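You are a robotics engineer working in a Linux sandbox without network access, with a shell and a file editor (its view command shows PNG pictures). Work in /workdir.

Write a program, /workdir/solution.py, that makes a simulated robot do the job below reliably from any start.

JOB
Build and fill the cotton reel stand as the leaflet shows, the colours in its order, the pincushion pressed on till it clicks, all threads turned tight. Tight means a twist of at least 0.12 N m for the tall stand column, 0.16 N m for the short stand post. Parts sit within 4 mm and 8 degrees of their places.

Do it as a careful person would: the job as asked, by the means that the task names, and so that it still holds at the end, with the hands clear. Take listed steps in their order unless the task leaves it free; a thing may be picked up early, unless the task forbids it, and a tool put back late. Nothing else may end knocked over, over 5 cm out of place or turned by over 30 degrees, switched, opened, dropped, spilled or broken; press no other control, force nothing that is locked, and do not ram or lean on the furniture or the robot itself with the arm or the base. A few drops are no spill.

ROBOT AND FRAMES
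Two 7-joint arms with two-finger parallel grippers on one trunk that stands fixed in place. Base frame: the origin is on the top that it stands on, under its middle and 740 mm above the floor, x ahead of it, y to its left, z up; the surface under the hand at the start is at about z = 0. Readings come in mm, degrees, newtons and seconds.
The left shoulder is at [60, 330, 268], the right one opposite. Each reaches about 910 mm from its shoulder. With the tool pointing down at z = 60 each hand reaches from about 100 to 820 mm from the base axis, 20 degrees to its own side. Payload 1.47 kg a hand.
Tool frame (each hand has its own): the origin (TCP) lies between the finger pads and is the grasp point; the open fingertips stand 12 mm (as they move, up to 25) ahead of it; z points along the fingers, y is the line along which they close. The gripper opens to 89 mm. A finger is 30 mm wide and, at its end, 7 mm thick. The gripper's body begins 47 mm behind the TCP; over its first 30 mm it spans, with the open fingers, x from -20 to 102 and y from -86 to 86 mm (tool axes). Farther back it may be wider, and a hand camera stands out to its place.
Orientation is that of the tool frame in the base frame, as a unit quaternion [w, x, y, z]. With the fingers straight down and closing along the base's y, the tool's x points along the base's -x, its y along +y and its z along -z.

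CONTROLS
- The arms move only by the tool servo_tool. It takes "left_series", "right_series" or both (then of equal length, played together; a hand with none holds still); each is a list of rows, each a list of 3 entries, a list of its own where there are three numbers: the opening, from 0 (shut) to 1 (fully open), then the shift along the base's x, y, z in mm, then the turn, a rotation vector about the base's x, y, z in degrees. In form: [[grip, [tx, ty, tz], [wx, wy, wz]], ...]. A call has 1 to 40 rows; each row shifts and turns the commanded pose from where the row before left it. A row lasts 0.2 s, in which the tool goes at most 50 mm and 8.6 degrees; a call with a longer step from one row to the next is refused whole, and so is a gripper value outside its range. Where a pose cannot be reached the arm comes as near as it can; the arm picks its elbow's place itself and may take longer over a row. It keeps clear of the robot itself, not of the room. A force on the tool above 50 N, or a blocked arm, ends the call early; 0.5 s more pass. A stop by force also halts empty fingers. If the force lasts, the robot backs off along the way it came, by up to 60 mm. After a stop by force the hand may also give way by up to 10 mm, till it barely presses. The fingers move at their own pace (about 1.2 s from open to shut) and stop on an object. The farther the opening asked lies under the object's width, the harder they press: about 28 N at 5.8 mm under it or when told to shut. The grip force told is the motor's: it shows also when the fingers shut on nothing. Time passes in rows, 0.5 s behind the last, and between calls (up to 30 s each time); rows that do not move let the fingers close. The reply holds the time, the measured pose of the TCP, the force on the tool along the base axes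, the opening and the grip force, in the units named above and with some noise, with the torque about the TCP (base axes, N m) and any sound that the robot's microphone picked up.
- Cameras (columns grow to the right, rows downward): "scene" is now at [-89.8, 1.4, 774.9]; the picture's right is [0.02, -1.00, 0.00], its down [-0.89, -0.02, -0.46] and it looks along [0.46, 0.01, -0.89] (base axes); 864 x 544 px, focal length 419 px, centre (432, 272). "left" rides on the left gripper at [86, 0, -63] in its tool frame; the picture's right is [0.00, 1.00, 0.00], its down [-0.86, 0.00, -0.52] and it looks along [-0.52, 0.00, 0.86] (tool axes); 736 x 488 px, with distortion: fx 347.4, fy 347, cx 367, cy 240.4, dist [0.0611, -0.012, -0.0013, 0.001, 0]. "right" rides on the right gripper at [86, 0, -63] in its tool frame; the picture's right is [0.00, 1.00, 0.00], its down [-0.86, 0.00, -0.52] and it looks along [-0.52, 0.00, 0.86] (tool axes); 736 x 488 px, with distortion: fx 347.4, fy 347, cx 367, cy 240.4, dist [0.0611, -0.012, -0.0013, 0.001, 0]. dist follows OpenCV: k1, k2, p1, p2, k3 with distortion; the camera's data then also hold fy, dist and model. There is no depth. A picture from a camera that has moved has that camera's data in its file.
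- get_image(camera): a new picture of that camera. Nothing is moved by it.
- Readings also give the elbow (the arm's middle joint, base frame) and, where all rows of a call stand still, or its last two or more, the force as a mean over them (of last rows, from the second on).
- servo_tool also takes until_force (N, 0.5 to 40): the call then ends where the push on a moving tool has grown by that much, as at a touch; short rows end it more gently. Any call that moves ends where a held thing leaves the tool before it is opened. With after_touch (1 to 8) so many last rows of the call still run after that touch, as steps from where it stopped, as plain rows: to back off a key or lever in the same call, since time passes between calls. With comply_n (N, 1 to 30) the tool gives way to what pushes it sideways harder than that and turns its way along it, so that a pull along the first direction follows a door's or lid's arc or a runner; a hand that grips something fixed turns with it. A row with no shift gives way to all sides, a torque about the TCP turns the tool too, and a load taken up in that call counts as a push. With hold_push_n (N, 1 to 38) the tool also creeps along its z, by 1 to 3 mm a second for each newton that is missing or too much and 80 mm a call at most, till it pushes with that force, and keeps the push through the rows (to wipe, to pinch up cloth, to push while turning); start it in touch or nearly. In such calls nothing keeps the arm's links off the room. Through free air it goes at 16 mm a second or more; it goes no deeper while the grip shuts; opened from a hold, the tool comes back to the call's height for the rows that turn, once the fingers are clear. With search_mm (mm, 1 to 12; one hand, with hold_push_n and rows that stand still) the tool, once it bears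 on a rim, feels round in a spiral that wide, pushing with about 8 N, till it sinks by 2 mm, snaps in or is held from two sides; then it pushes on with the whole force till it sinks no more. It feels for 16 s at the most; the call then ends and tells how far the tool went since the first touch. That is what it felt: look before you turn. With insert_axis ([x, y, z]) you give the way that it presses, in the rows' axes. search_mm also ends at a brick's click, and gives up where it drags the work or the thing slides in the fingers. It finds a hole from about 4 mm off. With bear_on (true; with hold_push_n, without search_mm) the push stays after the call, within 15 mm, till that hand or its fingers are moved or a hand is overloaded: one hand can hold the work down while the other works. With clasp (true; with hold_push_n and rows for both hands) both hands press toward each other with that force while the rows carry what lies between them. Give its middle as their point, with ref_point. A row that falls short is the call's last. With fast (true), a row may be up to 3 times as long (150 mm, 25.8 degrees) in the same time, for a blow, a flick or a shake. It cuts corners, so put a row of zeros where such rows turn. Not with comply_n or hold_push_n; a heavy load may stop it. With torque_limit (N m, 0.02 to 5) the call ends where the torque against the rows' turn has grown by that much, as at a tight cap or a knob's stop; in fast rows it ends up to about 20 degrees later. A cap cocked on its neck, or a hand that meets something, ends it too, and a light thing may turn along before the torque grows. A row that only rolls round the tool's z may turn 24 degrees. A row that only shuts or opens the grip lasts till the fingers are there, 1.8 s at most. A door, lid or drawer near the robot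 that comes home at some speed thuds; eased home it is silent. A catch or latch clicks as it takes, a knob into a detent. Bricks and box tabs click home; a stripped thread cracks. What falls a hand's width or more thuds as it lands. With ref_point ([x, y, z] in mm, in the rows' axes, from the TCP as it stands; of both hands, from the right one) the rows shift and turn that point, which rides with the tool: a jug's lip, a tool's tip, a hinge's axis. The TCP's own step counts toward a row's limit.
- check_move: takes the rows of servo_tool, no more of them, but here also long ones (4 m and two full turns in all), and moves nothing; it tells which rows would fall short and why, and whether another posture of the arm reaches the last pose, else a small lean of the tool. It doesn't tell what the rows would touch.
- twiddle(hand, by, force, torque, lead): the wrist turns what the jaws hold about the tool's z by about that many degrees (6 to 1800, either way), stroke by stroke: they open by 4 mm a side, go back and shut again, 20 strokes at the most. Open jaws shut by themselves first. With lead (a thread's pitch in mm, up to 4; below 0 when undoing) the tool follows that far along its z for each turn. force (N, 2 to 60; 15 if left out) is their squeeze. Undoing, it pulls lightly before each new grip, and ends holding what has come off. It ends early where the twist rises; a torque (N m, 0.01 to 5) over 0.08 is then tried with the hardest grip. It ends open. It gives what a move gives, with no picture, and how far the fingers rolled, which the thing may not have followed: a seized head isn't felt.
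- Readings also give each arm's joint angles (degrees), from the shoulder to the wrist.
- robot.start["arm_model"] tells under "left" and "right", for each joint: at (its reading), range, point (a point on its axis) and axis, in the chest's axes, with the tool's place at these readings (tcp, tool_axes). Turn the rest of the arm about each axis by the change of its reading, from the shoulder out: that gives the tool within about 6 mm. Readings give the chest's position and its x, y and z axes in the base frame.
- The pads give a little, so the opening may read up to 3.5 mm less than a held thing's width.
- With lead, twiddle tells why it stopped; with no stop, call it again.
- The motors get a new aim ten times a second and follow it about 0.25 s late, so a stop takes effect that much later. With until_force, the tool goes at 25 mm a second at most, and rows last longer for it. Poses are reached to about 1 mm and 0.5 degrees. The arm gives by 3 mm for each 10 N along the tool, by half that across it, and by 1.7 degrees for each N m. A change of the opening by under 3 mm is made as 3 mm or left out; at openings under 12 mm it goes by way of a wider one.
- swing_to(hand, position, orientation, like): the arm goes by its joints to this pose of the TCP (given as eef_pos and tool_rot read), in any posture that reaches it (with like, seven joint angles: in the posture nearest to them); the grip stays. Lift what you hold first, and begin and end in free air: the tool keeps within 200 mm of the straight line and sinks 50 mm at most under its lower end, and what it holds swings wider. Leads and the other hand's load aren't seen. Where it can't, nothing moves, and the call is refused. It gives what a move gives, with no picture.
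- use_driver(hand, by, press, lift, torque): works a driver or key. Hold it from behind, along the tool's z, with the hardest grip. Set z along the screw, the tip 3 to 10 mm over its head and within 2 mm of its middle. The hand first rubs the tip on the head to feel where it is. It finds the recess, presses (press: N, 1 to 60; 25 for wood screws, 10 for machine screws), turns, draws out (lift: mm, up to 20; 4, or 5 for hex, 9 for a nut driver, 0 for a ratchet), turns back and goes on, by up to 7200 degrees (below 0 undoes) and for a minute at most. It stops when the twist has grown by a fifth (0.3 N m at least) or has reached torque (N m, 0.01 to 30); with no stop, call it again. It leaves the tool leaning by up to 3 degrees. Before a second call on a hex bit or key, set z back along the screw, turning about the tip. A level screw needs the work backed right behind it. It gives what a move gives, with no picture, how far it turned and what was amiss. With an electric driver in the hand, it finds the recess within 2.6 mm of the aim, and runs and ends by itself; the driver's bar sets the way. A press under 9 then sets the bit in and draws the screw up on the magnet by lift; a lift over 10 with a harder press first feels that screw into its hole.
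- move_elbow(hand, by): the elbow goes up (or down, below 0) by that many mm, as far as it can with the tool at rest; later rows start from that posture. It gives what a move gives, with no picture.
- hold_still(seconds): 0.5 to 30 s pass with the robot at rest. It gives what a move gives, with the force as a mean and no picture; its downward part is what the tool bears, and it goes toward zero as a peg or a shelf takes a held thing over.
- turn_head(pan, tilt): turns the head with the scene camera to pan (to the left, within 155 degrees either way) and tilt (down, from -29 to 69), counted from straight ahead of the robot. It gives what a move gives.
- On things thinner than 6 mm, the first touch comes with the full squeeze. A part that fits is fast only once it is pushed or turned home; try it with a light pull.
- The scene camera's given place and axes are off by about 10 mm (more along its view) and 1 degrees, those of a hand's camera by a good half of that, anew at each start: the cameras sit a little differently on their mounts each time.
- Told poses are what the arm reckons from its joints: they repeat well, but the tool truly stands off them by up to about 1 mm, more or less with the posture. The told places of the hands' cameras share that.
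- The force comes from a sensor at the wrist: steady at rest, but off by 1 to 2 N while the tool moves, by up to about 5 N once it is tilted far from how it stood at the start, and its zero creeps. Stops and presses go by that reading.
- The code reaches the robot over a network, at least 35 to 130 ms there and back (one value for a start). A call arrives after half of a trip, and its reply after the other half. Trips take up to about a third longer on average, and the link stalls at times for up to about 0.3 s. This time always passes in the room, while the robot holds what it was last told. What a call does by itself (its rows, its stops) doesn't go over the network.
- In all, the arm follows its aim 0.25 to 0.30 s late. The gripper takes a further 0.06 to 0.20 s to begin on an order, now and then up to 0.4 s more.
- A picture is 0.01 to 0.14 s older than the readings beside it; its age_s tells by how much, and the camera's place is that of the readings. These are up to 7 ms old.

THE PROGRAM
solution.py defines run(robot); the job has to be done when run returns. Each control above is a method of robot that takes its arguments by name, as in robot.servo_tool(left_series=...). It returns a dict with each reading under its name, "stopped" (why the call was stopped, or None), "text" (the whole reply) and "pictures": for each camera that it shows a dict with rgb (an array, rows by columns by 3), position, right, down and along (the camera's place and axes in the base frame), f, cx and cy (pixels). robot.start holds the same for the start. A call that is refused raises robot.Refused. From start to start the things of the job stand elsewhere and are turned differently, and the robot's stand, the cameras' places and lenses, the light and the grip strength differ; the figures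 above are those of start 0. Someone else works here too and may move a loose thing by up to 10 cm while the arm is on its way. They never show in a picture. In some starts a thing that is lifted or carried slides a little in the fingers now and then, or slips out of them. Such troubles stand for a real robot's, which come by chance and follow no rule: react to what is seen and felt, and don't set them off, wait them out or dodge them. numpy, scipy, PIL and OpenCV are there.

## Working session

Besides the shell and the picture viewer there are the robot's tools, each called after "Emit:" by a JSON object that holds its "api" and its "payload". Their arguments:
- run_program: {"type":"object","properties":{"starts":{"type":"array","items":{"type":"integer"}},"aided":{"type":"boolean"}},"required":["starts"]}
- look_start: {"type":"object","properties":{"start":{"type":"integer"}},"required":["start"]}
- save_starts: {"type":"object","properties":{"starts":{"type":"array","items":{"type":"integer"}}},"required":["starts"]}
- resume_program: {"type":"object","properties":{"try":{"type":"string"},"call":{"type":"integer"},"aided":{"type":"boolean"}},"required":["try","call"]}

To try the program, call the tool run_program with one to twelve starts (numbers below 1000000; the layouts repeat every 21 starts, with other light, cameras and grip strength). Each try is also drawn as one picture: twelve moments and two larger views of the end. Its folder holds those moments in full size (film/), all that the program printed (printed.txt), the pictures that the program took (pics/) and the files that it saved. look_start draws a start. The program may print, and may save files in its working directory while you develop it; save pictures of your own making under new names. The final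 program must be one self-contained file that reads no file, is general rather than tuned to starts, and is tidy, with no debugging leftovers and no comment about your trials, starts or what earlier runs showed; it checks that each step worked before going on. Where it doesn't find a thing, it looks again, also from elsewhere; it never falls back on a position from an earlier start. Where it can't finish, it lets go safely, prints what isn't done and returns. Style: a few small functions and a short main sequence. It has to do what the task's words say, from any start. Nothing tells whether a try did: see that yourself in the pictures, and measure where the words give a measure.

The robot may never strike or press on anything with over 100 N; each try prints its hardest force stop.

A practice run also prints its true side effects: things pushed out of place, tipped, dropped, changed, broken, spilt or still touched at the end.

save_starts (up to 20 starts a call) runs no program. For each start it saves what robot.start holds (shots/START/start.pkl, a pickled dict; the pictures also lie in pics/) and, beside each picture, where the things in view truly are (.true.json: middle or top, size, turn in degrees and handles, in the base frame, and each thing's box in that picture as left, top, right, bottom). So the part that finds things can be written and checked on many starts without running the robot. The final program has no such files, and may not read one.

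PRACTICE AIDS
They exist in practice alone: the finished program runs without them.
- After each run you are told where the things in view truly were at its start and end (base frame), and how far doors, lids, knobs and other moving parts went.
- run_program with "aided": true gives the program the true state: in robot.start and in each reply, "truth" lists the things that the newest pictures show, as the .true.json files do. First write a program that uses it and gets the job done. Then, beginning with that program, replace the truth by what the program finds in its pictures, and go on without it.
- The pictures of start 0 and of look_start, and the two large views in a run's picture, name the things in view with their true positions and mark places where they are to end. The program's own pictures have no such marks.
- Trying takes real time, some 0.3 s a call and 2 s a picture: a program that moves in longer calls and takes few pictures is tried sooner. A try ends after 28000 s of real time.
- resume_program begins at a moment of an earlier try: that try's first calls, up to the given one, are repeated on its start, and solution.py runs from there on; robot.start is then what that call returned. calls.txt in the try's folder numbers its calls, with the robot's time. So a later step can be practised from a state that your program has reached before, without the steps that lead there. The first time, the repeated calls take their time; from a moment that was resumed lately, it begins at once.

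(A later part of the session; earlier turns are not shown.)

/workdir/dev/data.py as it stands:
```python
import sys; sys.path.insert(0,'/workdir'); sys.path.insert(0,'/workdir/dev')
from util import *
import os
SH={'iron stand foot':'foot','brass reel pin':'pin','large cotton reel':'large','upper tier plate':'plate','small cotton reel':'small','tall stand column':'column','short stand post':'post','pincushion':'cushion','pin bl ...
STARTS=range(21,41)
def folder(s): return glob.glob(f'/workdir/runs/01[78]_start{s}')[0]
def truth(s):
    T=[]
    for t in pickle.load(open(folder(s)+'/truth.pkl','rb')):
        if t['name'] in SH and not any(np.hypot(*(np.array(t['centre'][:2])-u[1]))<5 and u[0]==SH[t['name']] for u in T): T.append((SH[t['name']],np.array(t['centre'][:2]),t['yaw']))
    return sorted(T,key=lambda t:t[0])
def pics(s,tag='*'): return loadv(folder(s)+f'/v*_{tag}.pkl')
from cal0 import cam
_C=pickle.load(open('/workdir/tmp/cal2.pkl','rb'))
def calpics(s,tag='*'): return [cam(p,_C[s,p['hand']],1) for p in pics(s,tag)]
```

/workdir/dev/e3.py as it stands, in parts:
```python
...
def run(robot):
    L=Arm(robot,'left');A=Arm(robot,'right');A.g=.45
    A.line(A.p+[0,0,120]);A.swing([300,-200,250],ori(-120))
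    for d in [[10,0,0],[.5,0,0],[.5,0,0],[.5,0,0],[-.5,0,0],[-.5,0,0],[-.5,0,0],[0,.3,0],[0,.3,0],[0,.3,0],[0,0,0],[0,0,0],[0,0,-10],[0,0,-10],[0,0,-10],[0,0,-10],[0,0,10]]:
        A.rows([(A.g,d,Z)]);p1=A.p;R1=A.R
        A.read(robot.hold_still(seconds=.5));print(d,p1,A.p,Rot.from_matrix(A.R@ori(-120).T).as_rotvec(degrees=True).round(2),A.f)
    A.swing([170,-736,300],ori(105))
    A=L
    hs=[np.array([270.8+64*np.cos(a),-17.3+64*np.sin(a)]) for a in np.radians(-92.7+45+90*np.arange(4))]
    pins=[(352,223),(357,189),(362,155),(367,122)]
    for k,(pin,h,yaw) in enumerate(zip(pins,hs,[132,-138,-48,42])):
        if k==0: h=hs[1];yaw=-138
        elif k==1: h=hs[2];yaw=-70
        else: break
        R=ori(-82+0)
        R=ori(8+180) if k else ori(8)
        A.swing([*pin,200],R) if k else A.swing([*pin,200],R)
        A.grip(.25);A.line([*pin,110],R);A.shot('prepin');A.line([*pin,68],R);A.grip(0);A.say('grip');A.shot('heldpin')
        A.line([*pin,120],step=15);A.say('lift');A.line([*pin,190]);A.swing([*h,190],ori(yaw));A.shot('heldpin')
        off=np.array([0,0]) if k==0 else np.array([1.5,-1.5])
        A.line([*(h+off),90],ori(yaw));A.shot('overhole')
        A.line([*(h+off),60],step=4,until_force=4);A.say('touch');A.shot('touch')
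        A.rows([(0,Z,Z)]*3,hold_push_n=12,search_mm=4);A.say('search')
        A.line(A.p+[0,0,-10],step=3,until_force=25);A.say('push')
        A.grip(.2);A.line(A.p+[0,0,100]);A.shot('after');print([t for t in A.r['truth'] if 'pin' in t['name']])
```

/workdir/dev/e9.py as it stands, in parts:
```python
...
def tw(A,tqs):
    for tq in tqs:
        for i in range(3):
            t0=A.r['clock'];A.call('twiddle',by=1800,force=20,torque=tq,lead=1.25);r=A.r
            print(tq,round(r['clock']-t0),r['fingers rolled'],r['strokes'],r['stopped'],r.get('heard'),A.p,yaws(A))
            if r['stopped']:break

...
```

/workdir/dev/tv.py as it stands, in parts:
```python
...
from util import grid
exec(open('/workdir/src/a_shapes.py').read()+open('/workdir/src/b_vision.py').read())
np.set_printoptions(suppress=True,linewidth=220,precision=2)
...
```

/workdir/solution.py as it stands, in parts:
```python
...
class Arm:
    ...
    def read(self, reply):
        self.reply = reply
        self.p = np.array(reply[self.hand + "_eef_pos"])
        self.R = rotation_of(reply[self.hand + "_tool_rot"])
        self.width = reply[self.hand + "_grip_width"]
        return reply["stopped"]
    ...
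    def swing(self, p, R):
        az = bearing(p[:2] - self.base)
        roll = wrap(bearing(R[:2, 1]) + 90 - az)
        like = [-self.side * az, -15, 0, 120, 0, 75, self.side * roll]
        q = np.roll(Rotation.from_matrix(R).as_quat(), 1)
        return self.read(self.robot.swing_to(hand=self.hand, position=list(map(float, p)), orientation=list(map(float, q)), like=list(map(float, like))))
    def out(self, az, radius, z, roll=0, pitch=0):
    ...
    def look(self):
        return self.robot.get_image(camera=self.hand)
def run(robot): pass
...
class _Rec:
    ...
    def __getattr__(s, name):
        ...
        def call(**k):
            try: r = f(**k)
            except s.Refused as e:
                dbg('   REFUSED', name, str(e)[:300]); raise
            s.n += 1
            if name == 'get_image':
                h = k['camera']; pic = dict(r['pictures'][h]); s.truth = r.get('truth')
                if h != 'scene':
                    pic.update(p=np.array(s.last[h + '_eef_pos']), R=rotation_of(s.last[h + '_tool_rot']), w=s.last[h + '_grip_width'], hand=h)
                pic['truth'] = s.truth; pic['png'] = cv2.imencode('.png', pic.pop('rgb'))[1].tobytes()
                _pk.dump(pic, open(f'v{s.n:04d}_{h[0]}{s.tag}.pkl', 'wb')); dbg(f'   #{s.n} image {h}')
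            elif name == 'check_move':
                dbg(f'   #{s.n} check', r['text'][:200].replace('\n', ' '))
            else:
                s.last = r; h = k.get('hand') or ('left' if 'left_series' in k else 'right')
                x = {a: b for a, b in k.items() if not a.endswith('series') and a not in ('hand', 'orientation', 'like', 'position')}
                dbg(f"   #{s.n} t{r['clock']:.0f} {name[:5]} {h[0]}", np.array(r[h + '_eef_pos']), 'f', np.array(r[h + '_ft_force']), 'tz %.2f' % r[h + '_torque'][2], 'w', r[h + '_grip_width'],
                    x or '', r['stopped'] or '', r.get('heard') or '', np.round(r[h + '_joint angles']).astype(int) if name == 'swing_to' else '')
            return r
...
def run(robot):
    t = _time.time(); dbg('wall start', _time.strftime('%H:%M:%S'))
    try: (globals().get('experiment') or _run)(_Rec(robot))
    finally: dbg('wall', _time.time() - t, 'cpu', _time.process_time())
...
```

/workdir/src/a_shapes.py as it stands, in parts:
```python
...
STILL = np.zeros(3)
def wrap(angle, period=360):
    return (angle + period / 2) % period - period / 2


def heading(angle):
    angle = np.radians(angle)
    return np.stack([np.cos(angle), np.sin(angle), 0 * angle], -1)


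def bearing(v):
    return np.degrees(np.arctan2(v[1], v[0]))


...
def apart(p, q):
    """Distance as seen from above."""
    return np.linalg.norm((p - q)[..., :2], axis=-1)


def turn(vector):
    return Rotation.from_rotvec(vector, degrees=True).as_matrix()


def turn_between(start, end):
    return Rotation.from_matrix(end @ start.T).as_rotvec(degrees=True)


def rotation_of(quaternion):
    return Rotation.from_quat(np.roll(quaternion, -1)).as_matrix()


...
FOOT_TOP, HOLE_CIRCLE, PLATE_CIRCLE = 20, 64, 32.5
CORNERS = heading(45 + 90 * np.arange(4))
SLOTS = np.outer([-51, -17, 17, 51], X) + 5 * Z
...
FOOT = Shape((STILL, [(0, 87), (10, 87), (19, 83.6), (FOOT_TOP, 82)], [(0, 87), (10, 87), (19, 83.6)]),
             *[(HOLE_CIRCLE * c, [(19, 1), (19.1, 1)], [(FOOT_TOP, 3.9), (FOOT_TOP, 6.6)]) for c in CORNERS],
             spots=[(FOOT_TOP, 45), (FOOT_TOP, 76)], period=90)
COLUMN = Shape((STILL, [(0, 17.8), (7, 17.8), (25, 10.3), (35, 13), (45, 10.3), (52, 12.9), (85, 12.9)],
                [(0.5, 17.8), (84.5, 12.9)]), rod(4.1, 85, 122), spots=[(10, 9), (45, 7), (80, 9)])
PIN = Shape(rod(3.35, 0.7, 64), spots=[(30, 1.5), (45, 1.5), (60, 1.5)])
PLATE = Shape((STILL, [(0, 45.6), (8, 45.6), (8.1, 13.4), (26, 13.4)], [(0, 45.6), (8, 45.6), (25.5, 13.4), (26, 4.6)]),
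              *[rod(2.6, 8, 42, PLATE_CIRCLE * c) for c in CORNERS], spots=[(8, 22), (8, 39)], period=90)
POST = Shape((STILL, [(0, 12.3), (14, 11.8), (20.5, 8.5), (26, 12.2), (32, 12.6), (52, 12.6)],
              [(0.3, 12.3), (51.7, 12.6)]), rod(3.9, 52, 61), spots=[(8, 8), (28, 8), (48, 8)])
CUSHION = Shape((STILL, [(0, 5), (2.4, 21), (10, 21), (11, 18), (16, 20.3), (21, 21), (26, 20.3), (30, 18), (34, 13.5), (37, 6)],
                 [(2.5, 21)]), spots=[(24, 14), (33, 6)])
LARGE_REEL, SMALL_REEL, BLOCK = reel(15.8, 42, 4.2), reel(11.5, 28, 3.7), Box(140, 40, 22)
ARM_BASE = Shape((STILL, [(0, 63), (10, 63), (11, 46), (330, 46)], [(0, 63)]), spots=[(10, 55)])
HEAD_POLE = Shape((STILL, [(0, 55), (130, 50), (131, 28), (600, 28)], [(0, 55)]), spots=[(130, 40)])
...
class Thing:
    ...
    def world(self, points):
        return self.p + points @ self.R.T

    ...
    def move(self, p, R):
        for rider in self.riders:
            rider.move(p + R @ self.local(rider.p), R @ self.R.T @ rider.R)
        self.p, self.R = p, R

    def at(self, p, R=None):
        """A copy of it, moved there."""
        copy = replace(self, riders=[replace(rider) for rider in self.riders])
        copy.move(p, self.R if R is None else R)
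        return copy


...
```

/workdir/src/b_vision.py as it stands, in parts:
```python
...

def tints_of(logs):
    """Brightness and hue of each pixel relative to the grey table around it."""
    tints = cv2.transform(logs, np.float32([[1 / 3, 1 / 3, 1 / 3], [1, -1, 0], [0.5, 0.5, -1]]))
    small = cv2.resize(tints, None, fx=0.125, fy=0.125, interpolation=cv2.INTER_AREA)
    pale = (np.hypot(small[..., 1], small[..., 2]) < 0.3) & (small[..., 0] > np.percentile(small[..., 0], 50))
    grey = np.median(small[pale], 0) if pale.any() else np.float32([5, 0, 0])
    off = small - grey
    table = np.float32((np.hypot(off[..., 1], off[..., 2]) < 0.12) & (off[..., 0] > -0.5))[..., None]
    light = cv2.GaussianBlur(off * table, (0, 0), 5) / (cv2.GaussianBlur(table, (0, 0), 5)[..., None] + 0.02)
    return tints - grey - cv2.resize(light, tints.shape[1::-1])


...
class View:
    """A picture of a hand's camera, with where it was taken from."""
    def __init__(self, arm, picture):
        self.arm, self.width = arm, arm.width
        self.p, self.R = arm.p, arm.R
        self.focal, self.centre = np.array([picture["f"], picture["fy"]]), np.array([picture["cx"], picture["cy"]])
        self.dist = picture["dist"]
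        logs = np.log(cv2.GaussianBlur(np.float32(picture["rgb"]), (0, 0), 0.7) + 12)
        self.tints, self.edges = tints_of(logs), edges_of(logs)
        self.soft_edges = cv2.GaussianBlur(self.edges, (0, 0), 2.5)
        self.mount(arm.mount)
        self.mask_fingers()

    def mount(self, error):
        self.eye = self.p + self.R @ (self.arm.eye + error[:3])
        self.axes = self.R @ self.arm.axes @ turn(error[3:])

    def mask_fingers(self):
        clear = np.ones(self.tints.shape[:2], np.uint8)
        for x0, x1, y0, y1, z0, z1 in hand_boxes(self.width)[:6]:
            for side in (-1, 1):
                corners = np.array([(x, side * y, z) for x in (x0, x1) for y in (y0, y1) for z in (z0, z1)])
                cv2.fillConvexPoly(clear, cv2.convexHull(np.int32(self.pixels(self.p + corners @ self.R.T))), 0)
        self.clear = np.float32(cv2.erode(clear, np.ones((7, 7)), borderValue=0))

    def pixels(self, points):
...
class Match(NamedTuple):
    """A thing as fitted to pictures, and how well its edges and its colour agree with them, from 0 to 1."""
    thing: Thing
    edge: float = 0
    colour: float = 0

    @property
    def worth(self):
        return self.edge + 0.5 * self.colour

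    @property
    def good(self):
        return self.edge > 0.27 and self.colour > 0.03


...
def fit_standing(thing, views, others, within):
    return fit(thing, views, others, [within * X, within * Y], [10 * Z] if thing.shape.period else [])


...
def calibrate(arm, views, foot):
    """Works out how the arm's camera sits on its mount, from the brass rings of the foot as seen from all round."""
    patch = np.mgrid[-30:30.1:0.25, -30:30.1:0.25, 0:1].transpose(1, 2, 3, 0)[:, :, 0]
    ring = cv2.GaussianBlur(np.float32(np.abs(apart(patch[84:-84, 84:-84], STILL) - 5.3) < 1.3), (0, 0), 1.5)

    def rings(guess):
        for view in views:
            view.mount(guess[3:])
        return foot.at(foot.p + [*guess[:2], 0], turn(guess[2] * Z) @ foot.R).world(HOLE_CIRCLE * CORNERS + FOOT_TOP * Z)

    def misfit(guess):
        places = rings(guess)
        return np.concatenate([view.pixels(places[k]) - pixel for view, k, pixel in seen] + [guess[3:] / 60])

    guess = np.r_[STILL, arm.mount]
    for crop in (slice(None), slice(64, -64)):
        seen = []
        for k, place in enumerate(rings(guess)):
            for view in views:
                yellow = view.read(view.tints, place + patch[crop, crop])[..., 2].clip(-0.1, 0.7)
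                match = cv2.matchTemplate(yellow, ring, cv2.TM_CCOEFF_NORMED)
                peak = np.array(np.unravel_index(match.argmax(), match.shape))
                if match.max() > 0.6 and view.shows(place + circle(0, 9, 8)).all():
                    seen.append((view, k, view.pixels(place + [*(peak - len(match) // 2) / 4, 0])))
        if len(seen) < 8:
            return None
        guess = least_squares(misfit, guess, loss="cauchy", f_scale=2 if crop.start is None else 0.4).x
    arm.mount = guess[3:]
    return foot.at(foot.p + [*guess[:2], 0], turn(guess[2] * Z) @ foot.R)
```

```bash
cd /workdir && python3 - <<'EOF'
s=open('src/b_vision.py').read()
s=s.replace('''        self.dist = picture["dist"]
''','''        self.dist, self.told_axes = picture["dist"], np.array([picture[k] for k in ("right", "down", "along")]).T
''')
s=s.replace('''        self.mount(arm.mount)
        self.mask_fingers()
''','''        self.mount(arm.mount)
        self.mask_fingers()
''')
s=s.replace("self.eye = self.p + self.R @ (self.arm.eye + error[:3])","self.eye = self.p + self.R @ (CAMERA + error[:3])")
s=s.replace("self.axes = self.R @ self.arm.axes @ turn(error[3:])","self.axes = self.told_axes @ turn(error[3:])")
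s=s.replace("def tints_of(logs):","CAMERA = np.array([86, 0, -63])    # in the tool frame\n\n\ndef tints_of(logs):")
s=s.replace("    arm.mount = guess[3:]\n","    arm.mount = guess[3:]\n    for view in views:\n        view.mount(arm.mount)\n        view.mask_fingers()\n")
open('src/b_vision.py','w').write(s)
EOF
cat > src/c_motion.py <<'EOF'


# ---------------------------------------------------------------- moving

TRAVEL_HEIGHT, FULL_OPENING, WRIST = 300, 88.7, 247


class Trouble(Exception):
    """Something did not go as planned."""


def tool(facing, pitch=0):
    """Fingers down, with the camera on the side given by facing; pitch leans the hand over to that side."""
    return turn(facing * Z) @ np.diag([1., -1, -1]) @ turn(-pitch * Y)


class Arm:
    def __init__(self, robot, hand):
        self.robot, self.hand = robot, hand
        self.shoulder = np.add(robot.start["chest position"], robot.start["arm_model"][hand]["point"][0])
        self.side = np.sign(self.shoulder[1])
        self.opening, self.load, self.mount, self.sounds = FULL_OPENING, None, np.zeros(6), ""
        self.read(robot.start)

    def read(self, reply):
        """Takes in the readings, and returns why the call was stopped, if it was."""
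        p, R = np.array(reply[self.hand + "_eef_pos"]), rotation_of(reply[self.hand + "_tool_rot"])
        if self.load:
            self.load.move(p + R @ self.R.T @ (self.load.p - self.p), R @ self.R.T @ self.load.R)
        self.p, self.R, self.width = p, R, reply[self.hand + "_grip_width"]
        self.twist = reply[self.hand + "_torque"][2]
        self.sounds += str(reply.get("heard") or "")
        if self.load and self.width < self.load.width - 3.6:
            lost, self.load = self.load, None
            raise Trouble(f"the {lost.name} slipped out of the fingers")
        return reply["stopped"]

    def row(self, shift=STILL, spin=STILL):
        return [self.opening / FULL_OPENING, shift.tolist(), spin.tolist()]

    def play(self, rows, **options):
        return self.read(self.robot.servo_tool(**{self.hand + "_series": rows}, **options))

    def grip(self, opening):
        self.opening = opening
        self.play([self.row()])

    def release(self, width):
        self.load = None
        self.grip(width + 9)

    def line(self, p, R=None, step=45, **options):
        """Goes straight to this pose. With until_force, returns whether it touched something on the way."""
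        spin = STILL if R is None else turn_between(self.R, R)
        count = int(max(np.linalg.norm(p - self.p) / step, np.linalg.norm(spin) / 8)) + 1
        row = self.row((p - self.p) / count, spin / count)
        for done in range(0, count, 40):
            stopped = self.play([row] * min(40, count - done), **options)
            if stopped and not options:
                raise Trouble(f"the {self.hand} arm was {stopped}")
            if stopped:
                return True
        return False

    def bring(self, place, **options):
        """Shifts the load to this place."""
        return self.line(self.p + place - self.load.p, **options)

    def posture(self, p, R):
        """For this pose: the wrist's distance and bearing from the shoulder, and the roll of the hand."""
        wrist = p - WRIST * R[:, 2] - self.shoulder
        return np.linalg.norm(wrist), bearing(wrist), wrap(bearing(R[:, 1]) + 90 - bearing(wrist))

    def outward(self, azimuth, radius, z):
        return self.shoulder * [1, 1, 0] + radius * heading(azimuth) + z * Z

    def swing(self, p, R):
        _, azimuth, roll = self.posture(p, R)
        like = [-self.side * azimuth, -15, 0, 120, 0, 75, self.side * roll]
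        quaternion = np.roll(Rotation.from_matrix(R).as_quat(), 1)
        stopped = self.read(self.robot.swing_to(hand=self.hand, position=p.tolist(), orientation=quaternion.tolist(),
                                                like=np.array(like).tolist()))
        if stopped:
            raise Trouble(f"the {self.hand} arm was {stopped}")

    def rise(self):
        if self.p[2] < TRAVEL_HEIGHT - 30:
            self.line(self.p + (TRAVEL_HEIGHT - self.p[2]) * Z)

    def travel(self, p, R):
        """Goes high over everything to this pose; on a long way round, the arm is drawn in. False if it can't."""
        self.rise()
        start, end = self.posture(self.p, self.R)[1], self.posture(p, R)[1]
        try:
            for azimuth in np.linspace(start, end, int(abs(end - start) / 80) + 2)[1:-1]:
                self.swing(self.outward(azimuth, 400, TRAVEL_HEIGHT), turn((azimuth - end) * Z) @ R)
            self.swing(p, R)
        except self.robot.Refused:
            return False
        return True

    def get_over(self, p, R):
        """Goes to where the tool can sink straight to this pose. False if it can't."""
        if not self.travel(p + (TRAVEL_HEIGHT - p[2]) * Z, R):
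            return False
        verdict = self.robot.check_move(**{self.hand + "_series": [self.row((p - self.p) / 8)] * 8})
        return "every row is in reach" in verdict["text"]

    def park(self):
        if self.side * self.posture(self.p, self.R)[1] < 100:
            azimuth = 115 * self.side
            if not self.travel(self.outward(azimuth, 450, 330), tool(azimuth)):
                self.line(self.outward(self.posture(self.p, self.R)[1], 330, TRAVEL_HEIGHT))
                self.travel(self.outward(azimuth, 450, 330), tool(azimuth))

    def look(self):
        self.read(self.robot.hold_still(seconds=0.5))
        return View(self, self.robot.get_image(camera=self.hand)["pictures"][self.hand])
EOF
cat > src/d_plan.py <<'EOF'


# ---------------------------------------------------------------- choosing how to hold a part

PAD = 12    # from the TCP to where the pads bear on a part


def grip_pose(part, facing, pitch):
    """The tool's pose for this grip. At any pitch the fingertips stay as far from the part's underside."""
    R, lean = part.R @ tool(facing, pitch), np.radians(pitch)
    return part.world((part.grasp - PAD + 13 * (np.cos(lean) - 1) + 16 * abs(np.sin(lean))) * Z) - PAD * R[:, 2], R


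def placing_poses(part, goal, p, R):
    """The poses in which a tool that holds the part from p, R has it at the goal."""
    for yaw in range(0, 360, part.shape.period or 10):
        carried = goal.R @ turn(yaw * Z) @ part.R.T
        yield goal.p + carried @ (p - part.p), carried @ R


def clearance(p, R, opening, things):
    boxes = np.array(hand_boxes(opening)).reshape(-1, 1, 3, 2)
    points = (np.vstack([thing.world(thing.shape.hull) for thing in things]) - p) @ R
    points[:, 1] = np.abs(points[:, 1])
    points = points[apart(points, STILL) < 135]
    return np.linalg.norm(np.maximum(boxes[..., 0] - points, points - boxes[..., 1]).clip(0), axis=2).min(initial=50)


def awkwardness(arm, p, R, part, opening, others, far):
    """0 for an easy pose at the part; infinite if it is out of reach or the hand would hit something.

    Beyond x = far stands the leaflet, leaning back."""
    reach, azimuth, roll = arm.posture(p, R)
    high_reach = arm.posture(p + (TRAVEL_HEIGHT - p[2]) * Z, R)[0]
    if reach < 175 or max(reach, high_reach) > 695 or abs(roll) > 160 or abs(azimuth) > 150:
        return np.inf
    corners = p + hand_corners(opening).reshape(-1, 3) @ R.T
    room = min(clearance(p, R, opening, others), (far + 0.4 * corners[:, 2] - corners[:, 0]).min())
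    if min(room, corners[:, 2].min(), clearance(p, R, opening, [part])) < 1.5:
        return np.inf
    return max(0, 14 - room) / 3 + max(0, abs(reach - 440) - 170) / 25 + (roll / 110) ** 2 + reach / 600
EOF
python3 - <<'EOF'
s=open('/workdir/src/a_shapes.py').read()
s+='''

def hand_corners(width):
    """The eight corners of each of these boxes, and of its mirror image."""
    return np.array([[(x, side * y, z) for x in box[:2] for y in box[2:4] for z in box[4:]]
                     for box in hand_boxes(width) for side in (-1, 1)])
'''
open('/workdir/src/a_shapes.py','w').write(s)
s=open('/workdir/src/b_vision.py').read()
a=s.index("        for x0, x1, y0, y1, z0, z1 in hand_boxes");b=s.index("        self.clear = np.float32")
s=s[:a]+'''        for corners in hand_corners(self.width)[:12]:
            cv2.fillConvexPoly(clear, cv2.convexHull(np.int32(self.pixels(self.p + corners @ self.R.T))), 0)
'''+s[b:]
open('/workdir/src/b_vision.py','w').write(s)
EOF
cat > src/e_job.py <<'EOF'


# ---------------------------------------------------------------- the job

class Step(NamedTuple):
    part: Thing
    support: Thing
    seat: np.ndarray    # where the part's underside ends, in the support's frame
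    depth: float    # how far above that it first meets the support
    proud: float = 0    # how far above it the part rests till it is turned or pressed home
    twist: float = 0    # N m that make its thread tight


def leaflet(foot, pins):
    """The steps of the leaflet. The corners count anticlockwise from the far left one."""
    column = Thing("tall stand column", COLUMN, "walnut", 80, 25.5)
    plate = Thing("upper tier plate", PLATE, "walnut", 35, 26.7)
    post = Thing("short stand post", POST, "walnut", 52, 24.9)
    cushion = Thing("pincushion", CUSHION, "crimson", 28, 42)
    large = {0: "green", 3: "blue", 2: "yellow", 1: "red"}
    small = {0: "white", 3: "pink", 2: "white", 1: "pink"}
    return [
        Step(column, foot, FOOT_TOP * Z, 12, 4.6, 0.12),
        *[Step(pins[k], foot, HOLE_CIRCLE * CORNERS[k] + 6 * Z, 14) for k in range(4)],
        *[Step(Thing(f"large {paint} reel", LARGE_REEL, paint, 44, 31.6), pins[k], 14 * Z, 50)
          for k, paint in large.items()],
        Step(plate, column, 85 * Z, 37),
        Step(post, column, 111.5 * Z, 10.5, 4.8, 0.16),
        *[Step(Thing(f"small {paint} reel", SMALL_REEL, paint, 34, 22.9), plate, PLATE_CIRCLE * CORNERS[k] + 8 * Z, 34)
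          for k, paint in small.items()],
        Step(cushion, post, 52 * Z, 9, 1.2),
    ]


# Where to try in turn, along and across the camera's view, when a part lands beside its place.
FEELERS = sorted(((1.2 * (i + j / 2), 1.04 * j) for i in range(-4, 5) for j in range(-2, 3)),
                 key=lambda o: np.hypot(o[0], 1.3 * o[1]))[:19]


class Job:
    def __init__(self, robot):
        self.arms = [Arm(robot, "left"), Arm(robot, "right")]
        self.fixtures = [Thing("head pole", HEAD_POLE, "iron"),
                         *[Thing("arm base", ARM_BASE, "white", p=arm.shoulder * [1, 1, 0]) for arm in self.arms]]
        pins = [Thing("brass pin", PIN, "brass", 63, 6.7, slot) for slot in SLOTS]
        self.foot, self.block = Thing("foot", FOOT, "iron"), Thing("pin block", BLOCK, "beech", riders=pins)
        self.steps = leaflet(self.foot, pins[:])
        self.found, self.far = [], 475

    def others(self, *things):
        """All that is known to stand on the table, but for these things and their riders."""
        return [thing for base in self.fixtures + self.found if base not in things
                for thing in (base, *base.riders) if thing not in things]

    def use(self, arm):
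        for other in self.arms:
            if other is not arm:
                other.park()

    # ------------------------------------------------------------ finding

    def look_round(self, turned=0, radius=410):
        views = []
        for arm, azimuths in zip(self.arms, ((-60, -12, 35), (35, -12, -60))):
            self.use(arm)
            for azimuth in (np.array(azimuths) + turned) * arm.side:
                if arm.travel(arm.outward(azimuth, radius, 330), tool(azimuth, -15)):
                    views.append(arm.look())
        return views

    def circle_foot(self, arm):
        self.use(arm)
        azimuth = bearing(self.foot.p - arm.shoulder)
        p = arm.outward(azimuth, np.clip(apart(self.foot.p, arm.shoulder), 240, 530), 0)
        if not arm.travel(p + 300 * Z, tool(azimuth - 110)):
            raise Trouble("the hand cannot get over the foot")
        for roll, z, pitch in ((-110, 280, 0), (-55, 180, 0), (0, 260, -20), (0, 180, 0), (55, 180, 0),
                               (110, 180, 0), (110, 280, 0)):
            arm.line(p + z * Z, tool(azimuth + roll, pitch))
            yield arm.look()

    def survey(self):
        """Finds the foot, calibrates both cameras on it and finds the parts."""
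        views = self.look_round()
        self.accept(self.foot, detect(self.foot, views, self.fixtures, ((60, -450), (480, 450))))
        for arm in self.arms[::-1]:
            views += self.circle_foot(arm)
            foot = calibrate(arm, [view for view in views if view.arm is arm], self.foot)
            if foot is None:
                raise Trouble("the rings of the foot are not to be seen")
            self.foot.move(foot.p, turn(wrap(bearing(foot.R[:, 0]), 90) * Z))
        parts = [step.part for step in self.steps if step.part.shape is not PIN]
        for thing in sorted([self.block, *parts], key=lambda t: -t.shape.span * t.shape.height):
            match = detect(thing, views, self.others(thing), self.table())
            if match.good:
                self.accept(thing, match)
                self.far = max(self.far, thing.p[0] + thing.shape.radius + 20)

    def table(self):
        return (-40, self.foot.p[1] - 500), (570, self.foot.p[1] + 500)

    def accept(self, thing, match):
        thing.move(match.thing.p, match.thing.R)
        if thing not in self.others():
            self.found.append(thing)

    def search(self, thing):
        for turned, radius in ((0, 410), (20, 300), (-15, 500)):
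            match = detect(thing, self.look_round(turned, radius), self.others(thing), self.table())
            if match.good:
                return self.accept(thing, match)
        raise Trouble(f"the {thing.name} is not to be found")

    def still_there(self, thing, view, *hiding):
        """Measures the thing again. If it has been moved, finds it anew and returns False."""
        others, before = self.others(thing), thing.p
        match = fit_standing(thing, [view], others, 6)
        if not match.good:
            match = detect(thing, [view], others, (before[:2] - 130, before[:2] + 130))
        if match.good:
            self.accept(thing, match)
        else:
            self.search(thing)
        return match.good and apart(thing.p, before) < 8

    # ------------------------------------------------------------ fetching

    def goal(self, step):
        lead = 2.5 if step.part.shape is PLATE else 0    # tightening the post takes the plate back by as much
        return step.part.at(step.support.world(step.seat), turn(lead * Z) @ self.foot.R)

    def placings(self, arm, part, goal, p, R):
        """The poses in which the arm, holding the part from p, R, can set it at the goal; the easiest first."""
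        others = self.others(part)
        poses = [(awkwardness(arm, *pose, goal, part.width + 9, others, self.far), *pose)
                 for pose in placing_poses(part, goal, p, R)]
        return sorted((pose for pose in poses if pose[0] < np.inf), key=lambda pose: pose[0])

    def grips(self, part, goal):
        """The grips with which an arm can take the part and set it at the goal; the easiest first."""
        grips, others = [], self.others(part)
        for arm in self.arms:
            for pitch in (0, 15, 30, -15):
                placings = self.placings(arm, part, goal, *grip_pose(part, 0, pitch))
                for facing in range(0, 360, part.shape.period or 15) if placings else ():
                    cost = awkwardness(arm, *grip_pose(part, facing, pitch), part, part.width + 14, others, self.far)
                    grips.append((cost + placings[0][0] + abs(pitch) / 8, arm, facing, pitch))
        return [grip[1:] for grip in sorted(grips, key=lambda grip: grip[0]) if grip[0] < np.inf]

    def hover(self, part, goal):
        """Brings a hand over the part, and returns the arm and the pose in which to grip."""
        holder = self.block if part in self.block.riders else part
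        if holder not in self.found:
            self.search(holder)
        for _ in range(4):
            for arm, facing, pitch in self.grips(part, goal)[:12]:
                self.use(arm)
                p, R = grip_pose(part, facing, pitch)
                if arm.get_over(p, R):
                    break
            else:
                raise Trouble(f"no hand can get at the {part.name}")
            arm.opening = part.width + 14
            arm.line(p + 85 * Z, R)
            view = arm.look()
            if self.still_there(holder, view):
                if holder is not part:
                    self.accept(part, fit_standing(part, [view], self.others(part), 2))
                return arm, *grip_pose(part, facing, pitch)
        raise Trouble(f"the {part.name} does not stay in its place")

    def fetch(self, part, goal):
        arm, p, R = self.hover(part, goal)
        arm.line(p + max(35, part.shape.height - part.grasp + 32) * Z, R)
        if arm.line(p + 8 * Z, step=5, until_force=5) or arm.line(p, step=4, until_force=5):
            raise Trouble(f"the fingers met something beside the {part.name}")
        arm.grip(0)
        if abs(arm.width - part.width) > 3:
            arm.release(max(arm.width, part.width))
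            raise Trouble(f"the fingers missed the {part.name}")
        part.move(part.p + (arm.p - part.p) @ arm.R[:, 1] * arm.R[:, 1], part.R)
        if part in self.block.riders:
            self.block.riders.remove(part)
            self.found.append(part)
        arm.load = part
        arm.line(arm.p + 30 * Z, step=10)
        return arm

    # ------------------------------------------------------------ fitting

    def aim(self, arm, step):
        """Carries the part over its place, and there measures the stand, the support and how the part is held."""
        part, support = step.part, step.support
        for _, p, R in self.placings(arm, part, self.goal(step), arm.p, arm.R)[:8]:
            if arm.get_over(p, R):
                break
        else:
            raise Trouble(f"the hand cannot bring the {part.name} to its place")
        arm.line(p + (step.depth + max(35, 2.8 * part.shape.radius)) * Z, R)
        view = arm.look()
        x, y = heading(bearing(arm.R[:, 1]) + 90), arm.R[:, 1]
        held = fit(part, [view], [], [2 * x, 2 * y], [3 * Z] if part.shape.period else [])
        part.move(held.thing.p, held.thing.R)
        if not self.still_there(self.foot, view):
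            raise Trouble("the stand has been moved")
        if support is not self.foot:
            self.measure_seated(support, view)

    def measure_seated(self, part, view):
        if part.shape is PIN:
            match = fit(part, [view], self.others(part), [], [4 * X, 4 * Y])
        else:
            match = fit_standing(part, [view], self.others(part), 4)
        if match.good:
            self.accept(part, match)
        return match.good

    def insert(self, arm, step):
        part, seat = step.part, step.support.world(step.seat)
        mouth = step.support.world(step.seat + step.depth * Z)
        force = 3 if part.shape is PIN else 7
        x, y = heading(bearing(arm.R[:, 1]) + 90), arm.R[:, 1]
        upright = turn(wrap(bearing(self.goal(step).R[:, 0]) - bearing(part.R[:, 0]), part.shape.period or 1e-3) * Z)
        arm.bring(mouth + 12 * Z, R=upright @ arm.R)
        for along, across in FEELERS:
            aim = mouth + along * x + across * y
            arm.bring(aim + 4 * Z, step=4)
            arm.bring(aim - 7 * Z, step=2, until_force=force)
            if part.p[2] < mouth[2] - 3:
                break
            arm.line(arm.p + 5 * Z)
        else:
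            raise Trouble(f"the {part.name} does not go in")
        for _ in range(3):
            if part.p[2] < seat[2] + step.proud + 1.5:
                return
            slant = (seat - mouth) * [1, 1, 0]
            arm.bring(aim + slant + (step.proud - step.depth - 4) * Z, step=4, until_force=force + 3)
        if part.p[2] > seat[2] + step.proud + 1.5:
            raise Trouble(f"the {part.name} does not go home")

    def screw(self, arm, step):
        arm.load = None
        for _ in range(4):
            if arm.read(arm.robot.twiddle(hand=arm.hand, by=1800, force=20, torque=0.28, lead=1.25)):
                break
        slack, twists = arm.twist, []
        arm.grip(0)
        while len(twists) < 4 or max(twists) < step.twist + 0.05:
            if len(twists) == 15:
                raise Trouble(f"the {step.part.name} does not get tight")
            arm.play([arm.row(spin=-2 * Z), arm.row(), arm.row()])
            twists.append(arm.twist - slack)

    def press(self, arm, step):
        for force in (26, 32, 38):
            if "snap" not in arm.sounds and "click" not in arm.sounds:
                arm.line(arm.p - 20 * Z, step=2, until_force=force)
        if "snap" not in arm.sounds and "click" not in arm.sounds:
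            raise Trouble(f"the {step.part.name} does not click")

    def confirm(self, arm, step):
        part, goal = step.part, self.goal(step)
        arm.release(part.width)
        arm.line(arm.p + 30 * Z, step=15)
        arm.line(arm.p + 55 * Z)
        view = arm.look()
        self.found.remove(part)
        part.move(goal.p, goal.R)
        self.foot.riders.append(part)
        self.still_there(self.foot, view)
        if not self.measure_seated(part, view):
            self.foot.riders.remove(part)
            raise Trouble(f"the {part.name} is not in its place")

    def do(self, step):
        arm = next((arm for arm in self.arms if arm.load), None) or self.fetch(step.part, self.goal(step))
        self.aim(arm, step)
        arm.sounds = ""
        self.insert(arm, step)
        if step.twist:
            self.screw(arm, step)
        elif step.proud:
            self.press(arm, step)
        self.confirm(arm, step)


def persist(action, *arguments, tries=3):
    for _ in range(tries):
        try:
            action(*arguments)
            return True
        except Trouble as trouble:
            print(trouble)
    return False


def run(robot):
    job = Job(robot)
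    left = job.steps[:]
    if persist(job.survey):
        while left and persist(job.do, left[0]):
            left.pop(0)
    for arm in job.arms:
        arm.park()
    print("not done: " + ", ".join(step.part.name for step in left) if left else "the stand is built")
EOF
cat > dev/rec.py <<'EOF'


# ---------------------------------------------------------------- dev recorder
import pickle as _pk, builtins as _bi, time as _time, sys as _sys
np.set_printoptions(suppress=True, linewidth=220, precision=1)
_log = open("log.txt", "w", buffering=1)
def dbg(*a): _bi.print(*a, file=_log)
def print(*a): _bi.print(f"t{_S.last['clock']:.0f}", *a); dbg("PRINT", *a)
_S = None
_KIND = {FOOT: 'iron stand', COLUMN: 'tall', PIN: 'brass', PLATE: 'upper', POST: 'short', CUSHION: 'pincush', LARGE_REEL: 'large', SMALL_REEL: 'small', BLOCK: 'pin block'}
def _true(t):
    c = t.world(t.shape.height / 2 * Z); T = [u for u in _S.truth or [] if u['name'].startswith(_KIND.get(t.shape, '?'))]
    if not T: return ''
    u = min(T, key=lambda u: np.linalg.norm(u['centre'] - c))
    return f"true-est {np.array(u['centre']) - c} tilt {u['tilt']}" + (f" dyaw {wrap(u['yaw'] - bearing(t.R[:, 0]), 90):.1f}" if t.shape.period else '')
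class _Rec:
    def __init__(s, robot):
        s._r = robot; s.start = robot.start; s.Refused = robot.Refused; s.n = 0; s.last = dict(robot.start); s.truth = robot.start.get('truth'); s.job = None; s.h = 'left'
    def __getattr__(s, name):
        f = getattr(s._r, name)
        def call(**k):
            try: r = f(**k)
            except s.Refused as e:
                dbg('   REFUSED', name, np.array(k.get('position', [])), str(e)[:200]); raise
            s.n += 1; s.truth = r.get('truth') or s.truth
            if name == 'get_image':
                h = k['camera']; pic = dict(r['pictures'][h])
                pic.update(p=np.array(s.last[h + '_eef_pos']), R=rotation_of(s.last[h + '_tool_rot']), w=s.last[h + '_grip_width'], hand=h, truth=s.truth); del pic['rgb']
                if s.job:
                    pic['mount'] = [a.mount for a in s.job.arms if a.hand == h][0]
                    pic['things'] = [(t.name, t.p, t.R) for t in s.job.others()]; pic['load'] = [a.load.name for a in s.job.arms if a.load]
                pic['png'] = cv2.imencode('.jpg', r['pictures'][h]['rgb'], [1, 97, cv2.IMWRITE_JPEG_SAMPLING_FACTOR, cv2.IMWRITE_JPEG_SAMPLING_FACTOR_444])[1].tobytes()
                _pk.dump(pic, open(f'v{s.n:04d}_{h[0]}.pkl', 'wb')); dbg(f'   #{s.n} image {h}')
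            elif name == 'check_move':
                if 'every row is in reach' not in r['text']: dbg(f'   #{s.n} check', r['text'][:260].replace('\n', ' '))
            else:
                s.last = r; h = s.h = k.get('hand') or ('left' if 'left_series' in k else 'right' if 'right_series' in k else s.h)
                x = {a: b for a, b in k.items() if not a.endswith('series') and a not in ('hand', 'orientation', 'like', 'position')}
                load = [a.load for a in s.job.arms if a.load] if s.job else []
                if name != 'hold_still' or r.get('heard') or r['stopped']:
                    dbg(f"   #{s.n} t{r['clock']:.0f} {name[:5]} {h[0]}", np.array(r[h + '_eef_pos']), 'f', np.array(r[h + '_ft_force']), 'tz %.2f' % r[h + '_torque'][2], 'w', r[h + '_grip_width'],
                        *x.values(), (r['stopped'] or '').split(';')[0].replace('the force on the tool changed by as much as was asked', 'touch'), r.get('heard') or '', r.get('fingers rolled', ''), np.round(r[h + '_joint angles']).astype(int) if name == 'swing_to' else '')
            return r
        return call
_fit, _detect, _depth = fit, detect, [0]
def fit(thing, views, others, shifts, turns=(), **k):
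    m = _fit(thing, views, others, shifts, turns, **k)
    if not _depth[0]: dbg(f'   fit {thing.name} {len(shifts)}+{len(turns)} d', m.thing.p - thing.p, turn_between(thing.R, m.thing.R), f'e{m.edge:.2f} c{m.colour:.2f}', _true(m.thing))
    return m
def detect(thing, *a, **k):
    _depth[0] += 1; m = _detect(thing, *a, **k); _depth[0] -= 1
    dbg(f'   detect {thing.name}', m.thing.p, f'e{m.edge:.2f} c{m.colour:.2f}', _true(m.thing)); return m
def _trace(name):
    f = getattr(Job, name)
    def g(self, *a, **k):
        _S.job = self
        dbg(f"{name.upper()} t{_S.last['clock']:.0f}", *[getattr(getattr(x, 'part', x), 'name', getattr(x, 'hand', '')) for x in a[:2]])
        return f(self, *a, **k)
    setattr(Job, name, g)
for _n in ('survey', 'search', 'fetch', 'aim', 'insert', 'screw', 'press', 'confirm'): _trace(_n)
_run = run
def run(robot):
    global _S
    t = _time.time(); dbg('wall start', _time.strftime('%H:%M:%S')); _S = _Rec(robot)
    try: (globals().get('experiment') or _run)(_S)
    finally: dbg('wall', _time.time() - t, 'cpu', _time.process_time())
EOF
cat > build.sh <<'EOF'
#!/bin/sh
cd /workdir; cat src/*.py > tmp/clean.py
if [ "$1" = clean ]; then cp tmp/clean.py solution.py; else cat tmp/clean.py dev/rec.py $1 > solution.py; fi
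python3 -m py_compile solution.py && rm -rf __pycache__
EOF
chmod +x build.sh; ./build.sh
cat > dev/tp.py <<'EOF'
import sys,time,pickle; sys.path.insert(0,'/workdir/dev')
import data
exec(open('/workdir/tmp/clean.py').read())
np.set_printoptions(suppress=True,linewidth=220,precision=1)
class FR: start=pickle.load(open('/workdir/shots/0/start.pkl','rb'))
import json,glob
def layout(s):
    T=[t for t in pickle.load(open(data.folder(s)+'/truth.pkl','rb'))]
    for f in glob.glob(f'/workdir/shots/{s-21}/pics/*.true.json'):
        j=json.load(open(f));T+=j if isinstance(j,list) else [v for v in j.values() if isinstance(v,list) and v and isinstance(v[0],dict)][0]
    out=[]
    for t in T:
        if t['name'] in data.SH and not any(np.hypot(*(np.array(t['centre'][:2])-u[1]))<5 and u[0]==data.SH[t['name']] for u in out): out.append((data.SH[t['name']],np.array(t['centre'][:2]),t['yaw']))
    return out
N={FOOT:'foot',COLUMN:'column',PLATE:'plate',POST:'post',CUSHION:'cushion',LARGE_REEL:'large',SMALL_REEL:'small',BLOCK:'block'}
def setup(s):
    job=Job(FR);T=layout(s)
    P=np.array([u[1] for u in T if u[0]=='pin'])
    if len(P)==4: d=np.linalg.svd(P-P.mean(0))[2][0];T.append(('block',P.mean(0),bearing(d)))
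    for t in [job.foot,job.block]+[st.part for st in job.steps if st.part.shape is not PIN]:
        u=[u for u in T if u[0]==N[t.shape]]
        if not u: print('   missing',t.name);t.move(np.array([300,900.,0]),np.eye(3));job.found.append(t);continue
        T=[v for v in T if v is not u[0]];t.move(np.array([*u[0][1],0.]),turn(wrap(u[0][2],t.shape.period or 1)*Z));job.found.append(t)
        job.far=max(job.far,t.p[0]+t.shape.radius+20)
    return job
if __name__=='__main__':
  for s in map(int,sys.argv[1:]):
    job=setup(s);line=f'{s} {job.foot.p[:2]}';t0=time.time()
    for st in job.steps:
        goal=job.goal(st);G=job.grips(st.part,goal)
        if not G: line+=f' [NONE {st.part.name[:9]} {st.part.p[:2]}]'
        else:
            arm,f,pitch=G[0];p,R=grip_pose(st.part,f,pitch)
            c=awkwardness(arm,p,R,st.part,st.part.width+14,job.others(st.part),job.far);pl=job.placings(arm,st.part,goal,p,R)
            line+=f' {st.part.name.split()[-1][:3]}{arm.hand[0].upper()}{"/%d"%pitch if pitch else ""}:{c:.0f}+{pl[0][0]:.0f}'
        if st.part in job.block.riders: job.block.riders.remove(st.part)
        else: job.found.remove(st.part)
        st.part.move(goal.p,goal.R);job.foot.riders.append(st.part)
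    print(line,f'{time.time()-t0:.0f}s')
EOF
(python3 dev/tp.py 21 22 23 24 25 26 27 28 29 30 > tmp/o1.txt 2>&1 & python3 dev/tp.py 31 32 33 34 35 36 37 38 39 40 > tmp/o2.txt 2>&1; wait); cat tmp/o1.txt tmp/o2.txt
```

```text
21 [271. -18.] colR:1+1 pinL:1+1 pinL:1+1 pinL:1+1 pinL:1+1 reeR:1+1 reeL:1+2 reeL/15:1+1 reeL:1+2 plaL:1+1 posL:1+1 reeR:1+4 reeR:0+5 reeL:1+5 reeL:1+4 pinR:1+1 11s
22 [272.  -3.] colR:1+1 pinL:1+1 pinL:1+1 pinR:1+1 pinL:1+1 reeL/-15:1+1 reeL:2+2 reeR:1+2 reeR:1+1 plaR:1+1 posR:1+1 reeL:1+5 reeL:1+4 reeL/-15:1+4 reeL:1+4 pinR:1+1 10s
23 [232. 290.] colL/15:1+1 pinL/15:1+0 pinL/30:2+2 pinL/15:1+3 pinL:1+2 reeL/15:1+0 reeL/15:0+1 reeL/30:1+0 reeL/30:2+2 plaL:4+3 posL:1+2 reeL/15:1+3 reeL:1+5 reeR/-15:1+3 reeL:2+7 pinL:1+1 6s
24 [ 278. -120.] colR:2+1 pinR:1+1 pinR:1+1 pinL:1+1 pinL:1+1 reeR:1+2 reeR:1+1 reeL:1+2 reeL:0+1 plaR:1+1 posL:1+1 reeR/15:1+3 reeR:1+5 reeR:1+4 reeR:1+5 pinR:1+1 10s
25 [277. -10.] colR:1+1 pinR:1+1 pinL:1+1 pinL:1+1 pinL:1+1 reeR:1+1 reeL:1+2 reeR:1+2 reeR:1+1 plaL:1+1 posR:1+1 reeR:1+4 reeL:1+4 reeL:1+5 reeR:1+5 pinR:0+1 10s
26 [ 303. -129.] colR:1+1 pinR:1+1 pinR:1+1 pinR:1+1 pinR:1+1 reeL:0+1 reeR:1+2 reeR:1+1 reeL:0+2 plaR:1+1 posL:1+1 reeL:1+5 reeR/15:1+4 reeR:1+4 reeL:1+4 pinR/15:0+1 10s
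27 [261. -18.] colL:1+1 pinR:1+1 pinL:1+1 pinR:1+1 pinL:1+1 reeL:1+1 reeR/-15:1+1 reeR:1+1 reeL:1+1 plaR:1+1 posR:0+1 reeR:3+4 reeL:1+4 reeL:1+5 reeL:0+4 pinR:1+1 10s
   missing pincushion
28 [241.  34.] colL:1+1 pinL:1+1 pinL:1+0 pinL:1+1 pinL:0+1 reeR:1+1 reeL:1+1 reeR/15:2+2 reeR:1+1 plaL:1+1 posL/15:2+1 reeR:1+4 reeL:2+4 reeR:1+4 reeL:1+4 pinL:1+1 10s
29 [306. -26.] colL:1+1 pinL:1+1 pinL:1+1 pinL:1+1 pinL:1+1 reeR:1+1 reeL:1+2 reeR:1+1 reeR:1+2 plaR:1+1 posL:2+1 reeR:1+4 reeL:1+4 reeL:1+5 reeL:1+4 pinL:2+1 10s
30 [153. -15.] colL:1+1 pinL:1+1 pinL:1+1 pinR:1+1 pinL:1+1 reeL:0+1 reeR:1+1 reeR:1+1 reeL:1+2 plaR:1+1 posR:1+1 reeR:1+4 reeL:1+4 reeR:0+4 reeL:2+4 pinL:1+1 11s
31 [316.  53.] colR:1+1 pinL:1+1 pinL:1+1 pinL:1+1 pinL:1+1 reeL/15:0+1 reeR:1+2 reeL:1+2 reeR/-15:1+1 plaL:1+1 posL:2+1 reeR:1+4 reeL:1+4 reeR:1+4 reeL:1+4 pinL:1+1 11s
32 [292.  -7.] colR/15:0+1 pinR:1+1 pinR:1+1 pinR:1+1 pinL:1+1 reeL:1+2 reeR:1+1 reeR:2+2 reeL:2+2 plaL:1+1 posR:1+1 reeR:1+4 reeL:1+4 reeL/15:1+4 reeL:1+4 pinR:1+1 10s
   missing pincushion
33 [253. -92.] colR:1+1 pinL:1+1 pinL:1+1 pinL:1+1 pinL:1+1 reeL:1+2 reeL:2+2 reeL:1+1 reeL:0+1 plaR:1+1 posR:1+1 reeR/15:0+3 reeR:1+5 reeR:1+4 reeR:1+5 pinL:1+1 10s
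34 [280. -31.] colL:1+1 pinL:1+1 pinL:1+1 pinL:1+1 pinL:1+1 reeL/15:0+1 reeR:1+1 reeL/15:1+1 reeR:1+1 plaR:1+1 posR:2+1 reeR:1+4 reeR:1+5 reeL/15:1+4 reeR:1+5 pinL:1+1 10s
35 [270. -30.] colL:0+1 pinR:1+1 pinL:1+1 pinL:1+1 pinL:1+1 reeL/-15:2+1 reeL:0+2 reeR/-15:1+1 reeR:1+1 plaR:1+1 posR:1+1 reeR:1+4 reeL:1+4 reeL:1+5 reeL:1+4 pinR:0+1 10s
36 [287.  39.] colR:1+1 pinL:1+1 pinL:1+1 pinL:1+1 pinL:1+1 reeR/15:1+1 reeL:1+2 reeL:1+2 reeR/-15:1+1 plaL:1+1 posR:1+1 reeL/15:1+4 reeL:1+4 reeR:1+4 reeL:1+4 pinL:1+1 10s
37 [228. 130.] colL:1+0 pinL:2+1 pinR/-15:1+1 pinL:2+1 pinL:1+1 reeR:2+2 reeL:0+2 reeL/30:2+1 reeR:1+2 plaL:1+1 posL:1+1 reeR:1+4 reeR/15:4+4 reeR:1+4 reeR/15:3+4 pinL:1+1 10s
38 [221. -32.] colR:0+1 pinR:1+1 pinL:1+1 pinR:1+1 pinL:1+1 reeL:0+2 reeR:2+2 reeL/15:0+1 reeR:1+1 plaR:1+1 posL:1+1 reeR:1+4 reeR:1+4 reeR:1+4 reeL:1+4 pinL/-15:1+1 10s
39 [210.  93.] colL:1+0 pinL:1+1 pinL:1+2 pinL:1+1 pinL:1+1 reeR:1+2 reeR/-15:1+1 reeL:1+2 reeR:2+2 plaR:1+1 posL:1+1 reeR:1+5 reeR:1+4 reeL:1+5 reeL:2+4 pinR:1+1 10s
40 [180. -12.] colL:1+1 pinR:1+1 pinL:1+1 pinL:1+1 pinL:1+1 reeR:1+1 reeR:1+1 reeR:1+1 reeL:0+2 plaR:1+1 posL:1+1 reeL:1+4 reeR:0+5 reeR:1+4 reeR:3+5 pinR:2+1 11s
```

```bash
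cd /workdir && python3 - <<'EOF'
s=open('src/e_job.py').read()
s=s.replace("grips.append((cost + placings[0][0] + abs(pitch) / 8, arm, facing, pitch))","grips.append((cost + placings[0][0] + abs(pitch) * stiffness, arm, facing, pitch))")
s=s.replace("        grips, others = [], self.others(part)\n","        grips, others = [], self.others(part)\n        stiffness = 0.2 if part.shape in (LARGE_REEL, SMALL_REEL) else 0.6\n")
s=s.replace('''        arm.load = None
        for _ in range(4):''','''        arm.load = None
        if apart(arm.R[:, 2], STILL) > 0.1:
            arm.release(step.part.width)
            arm.line(step.part.p + step.part.grasp * Z, tool(bearing(arm.R[:, 1]) + 90), step=5)
        for _ in range(4):''')
open('src/e_job.py','w').write(s)
EOF
./build.sh
```

```text
(no output)
```

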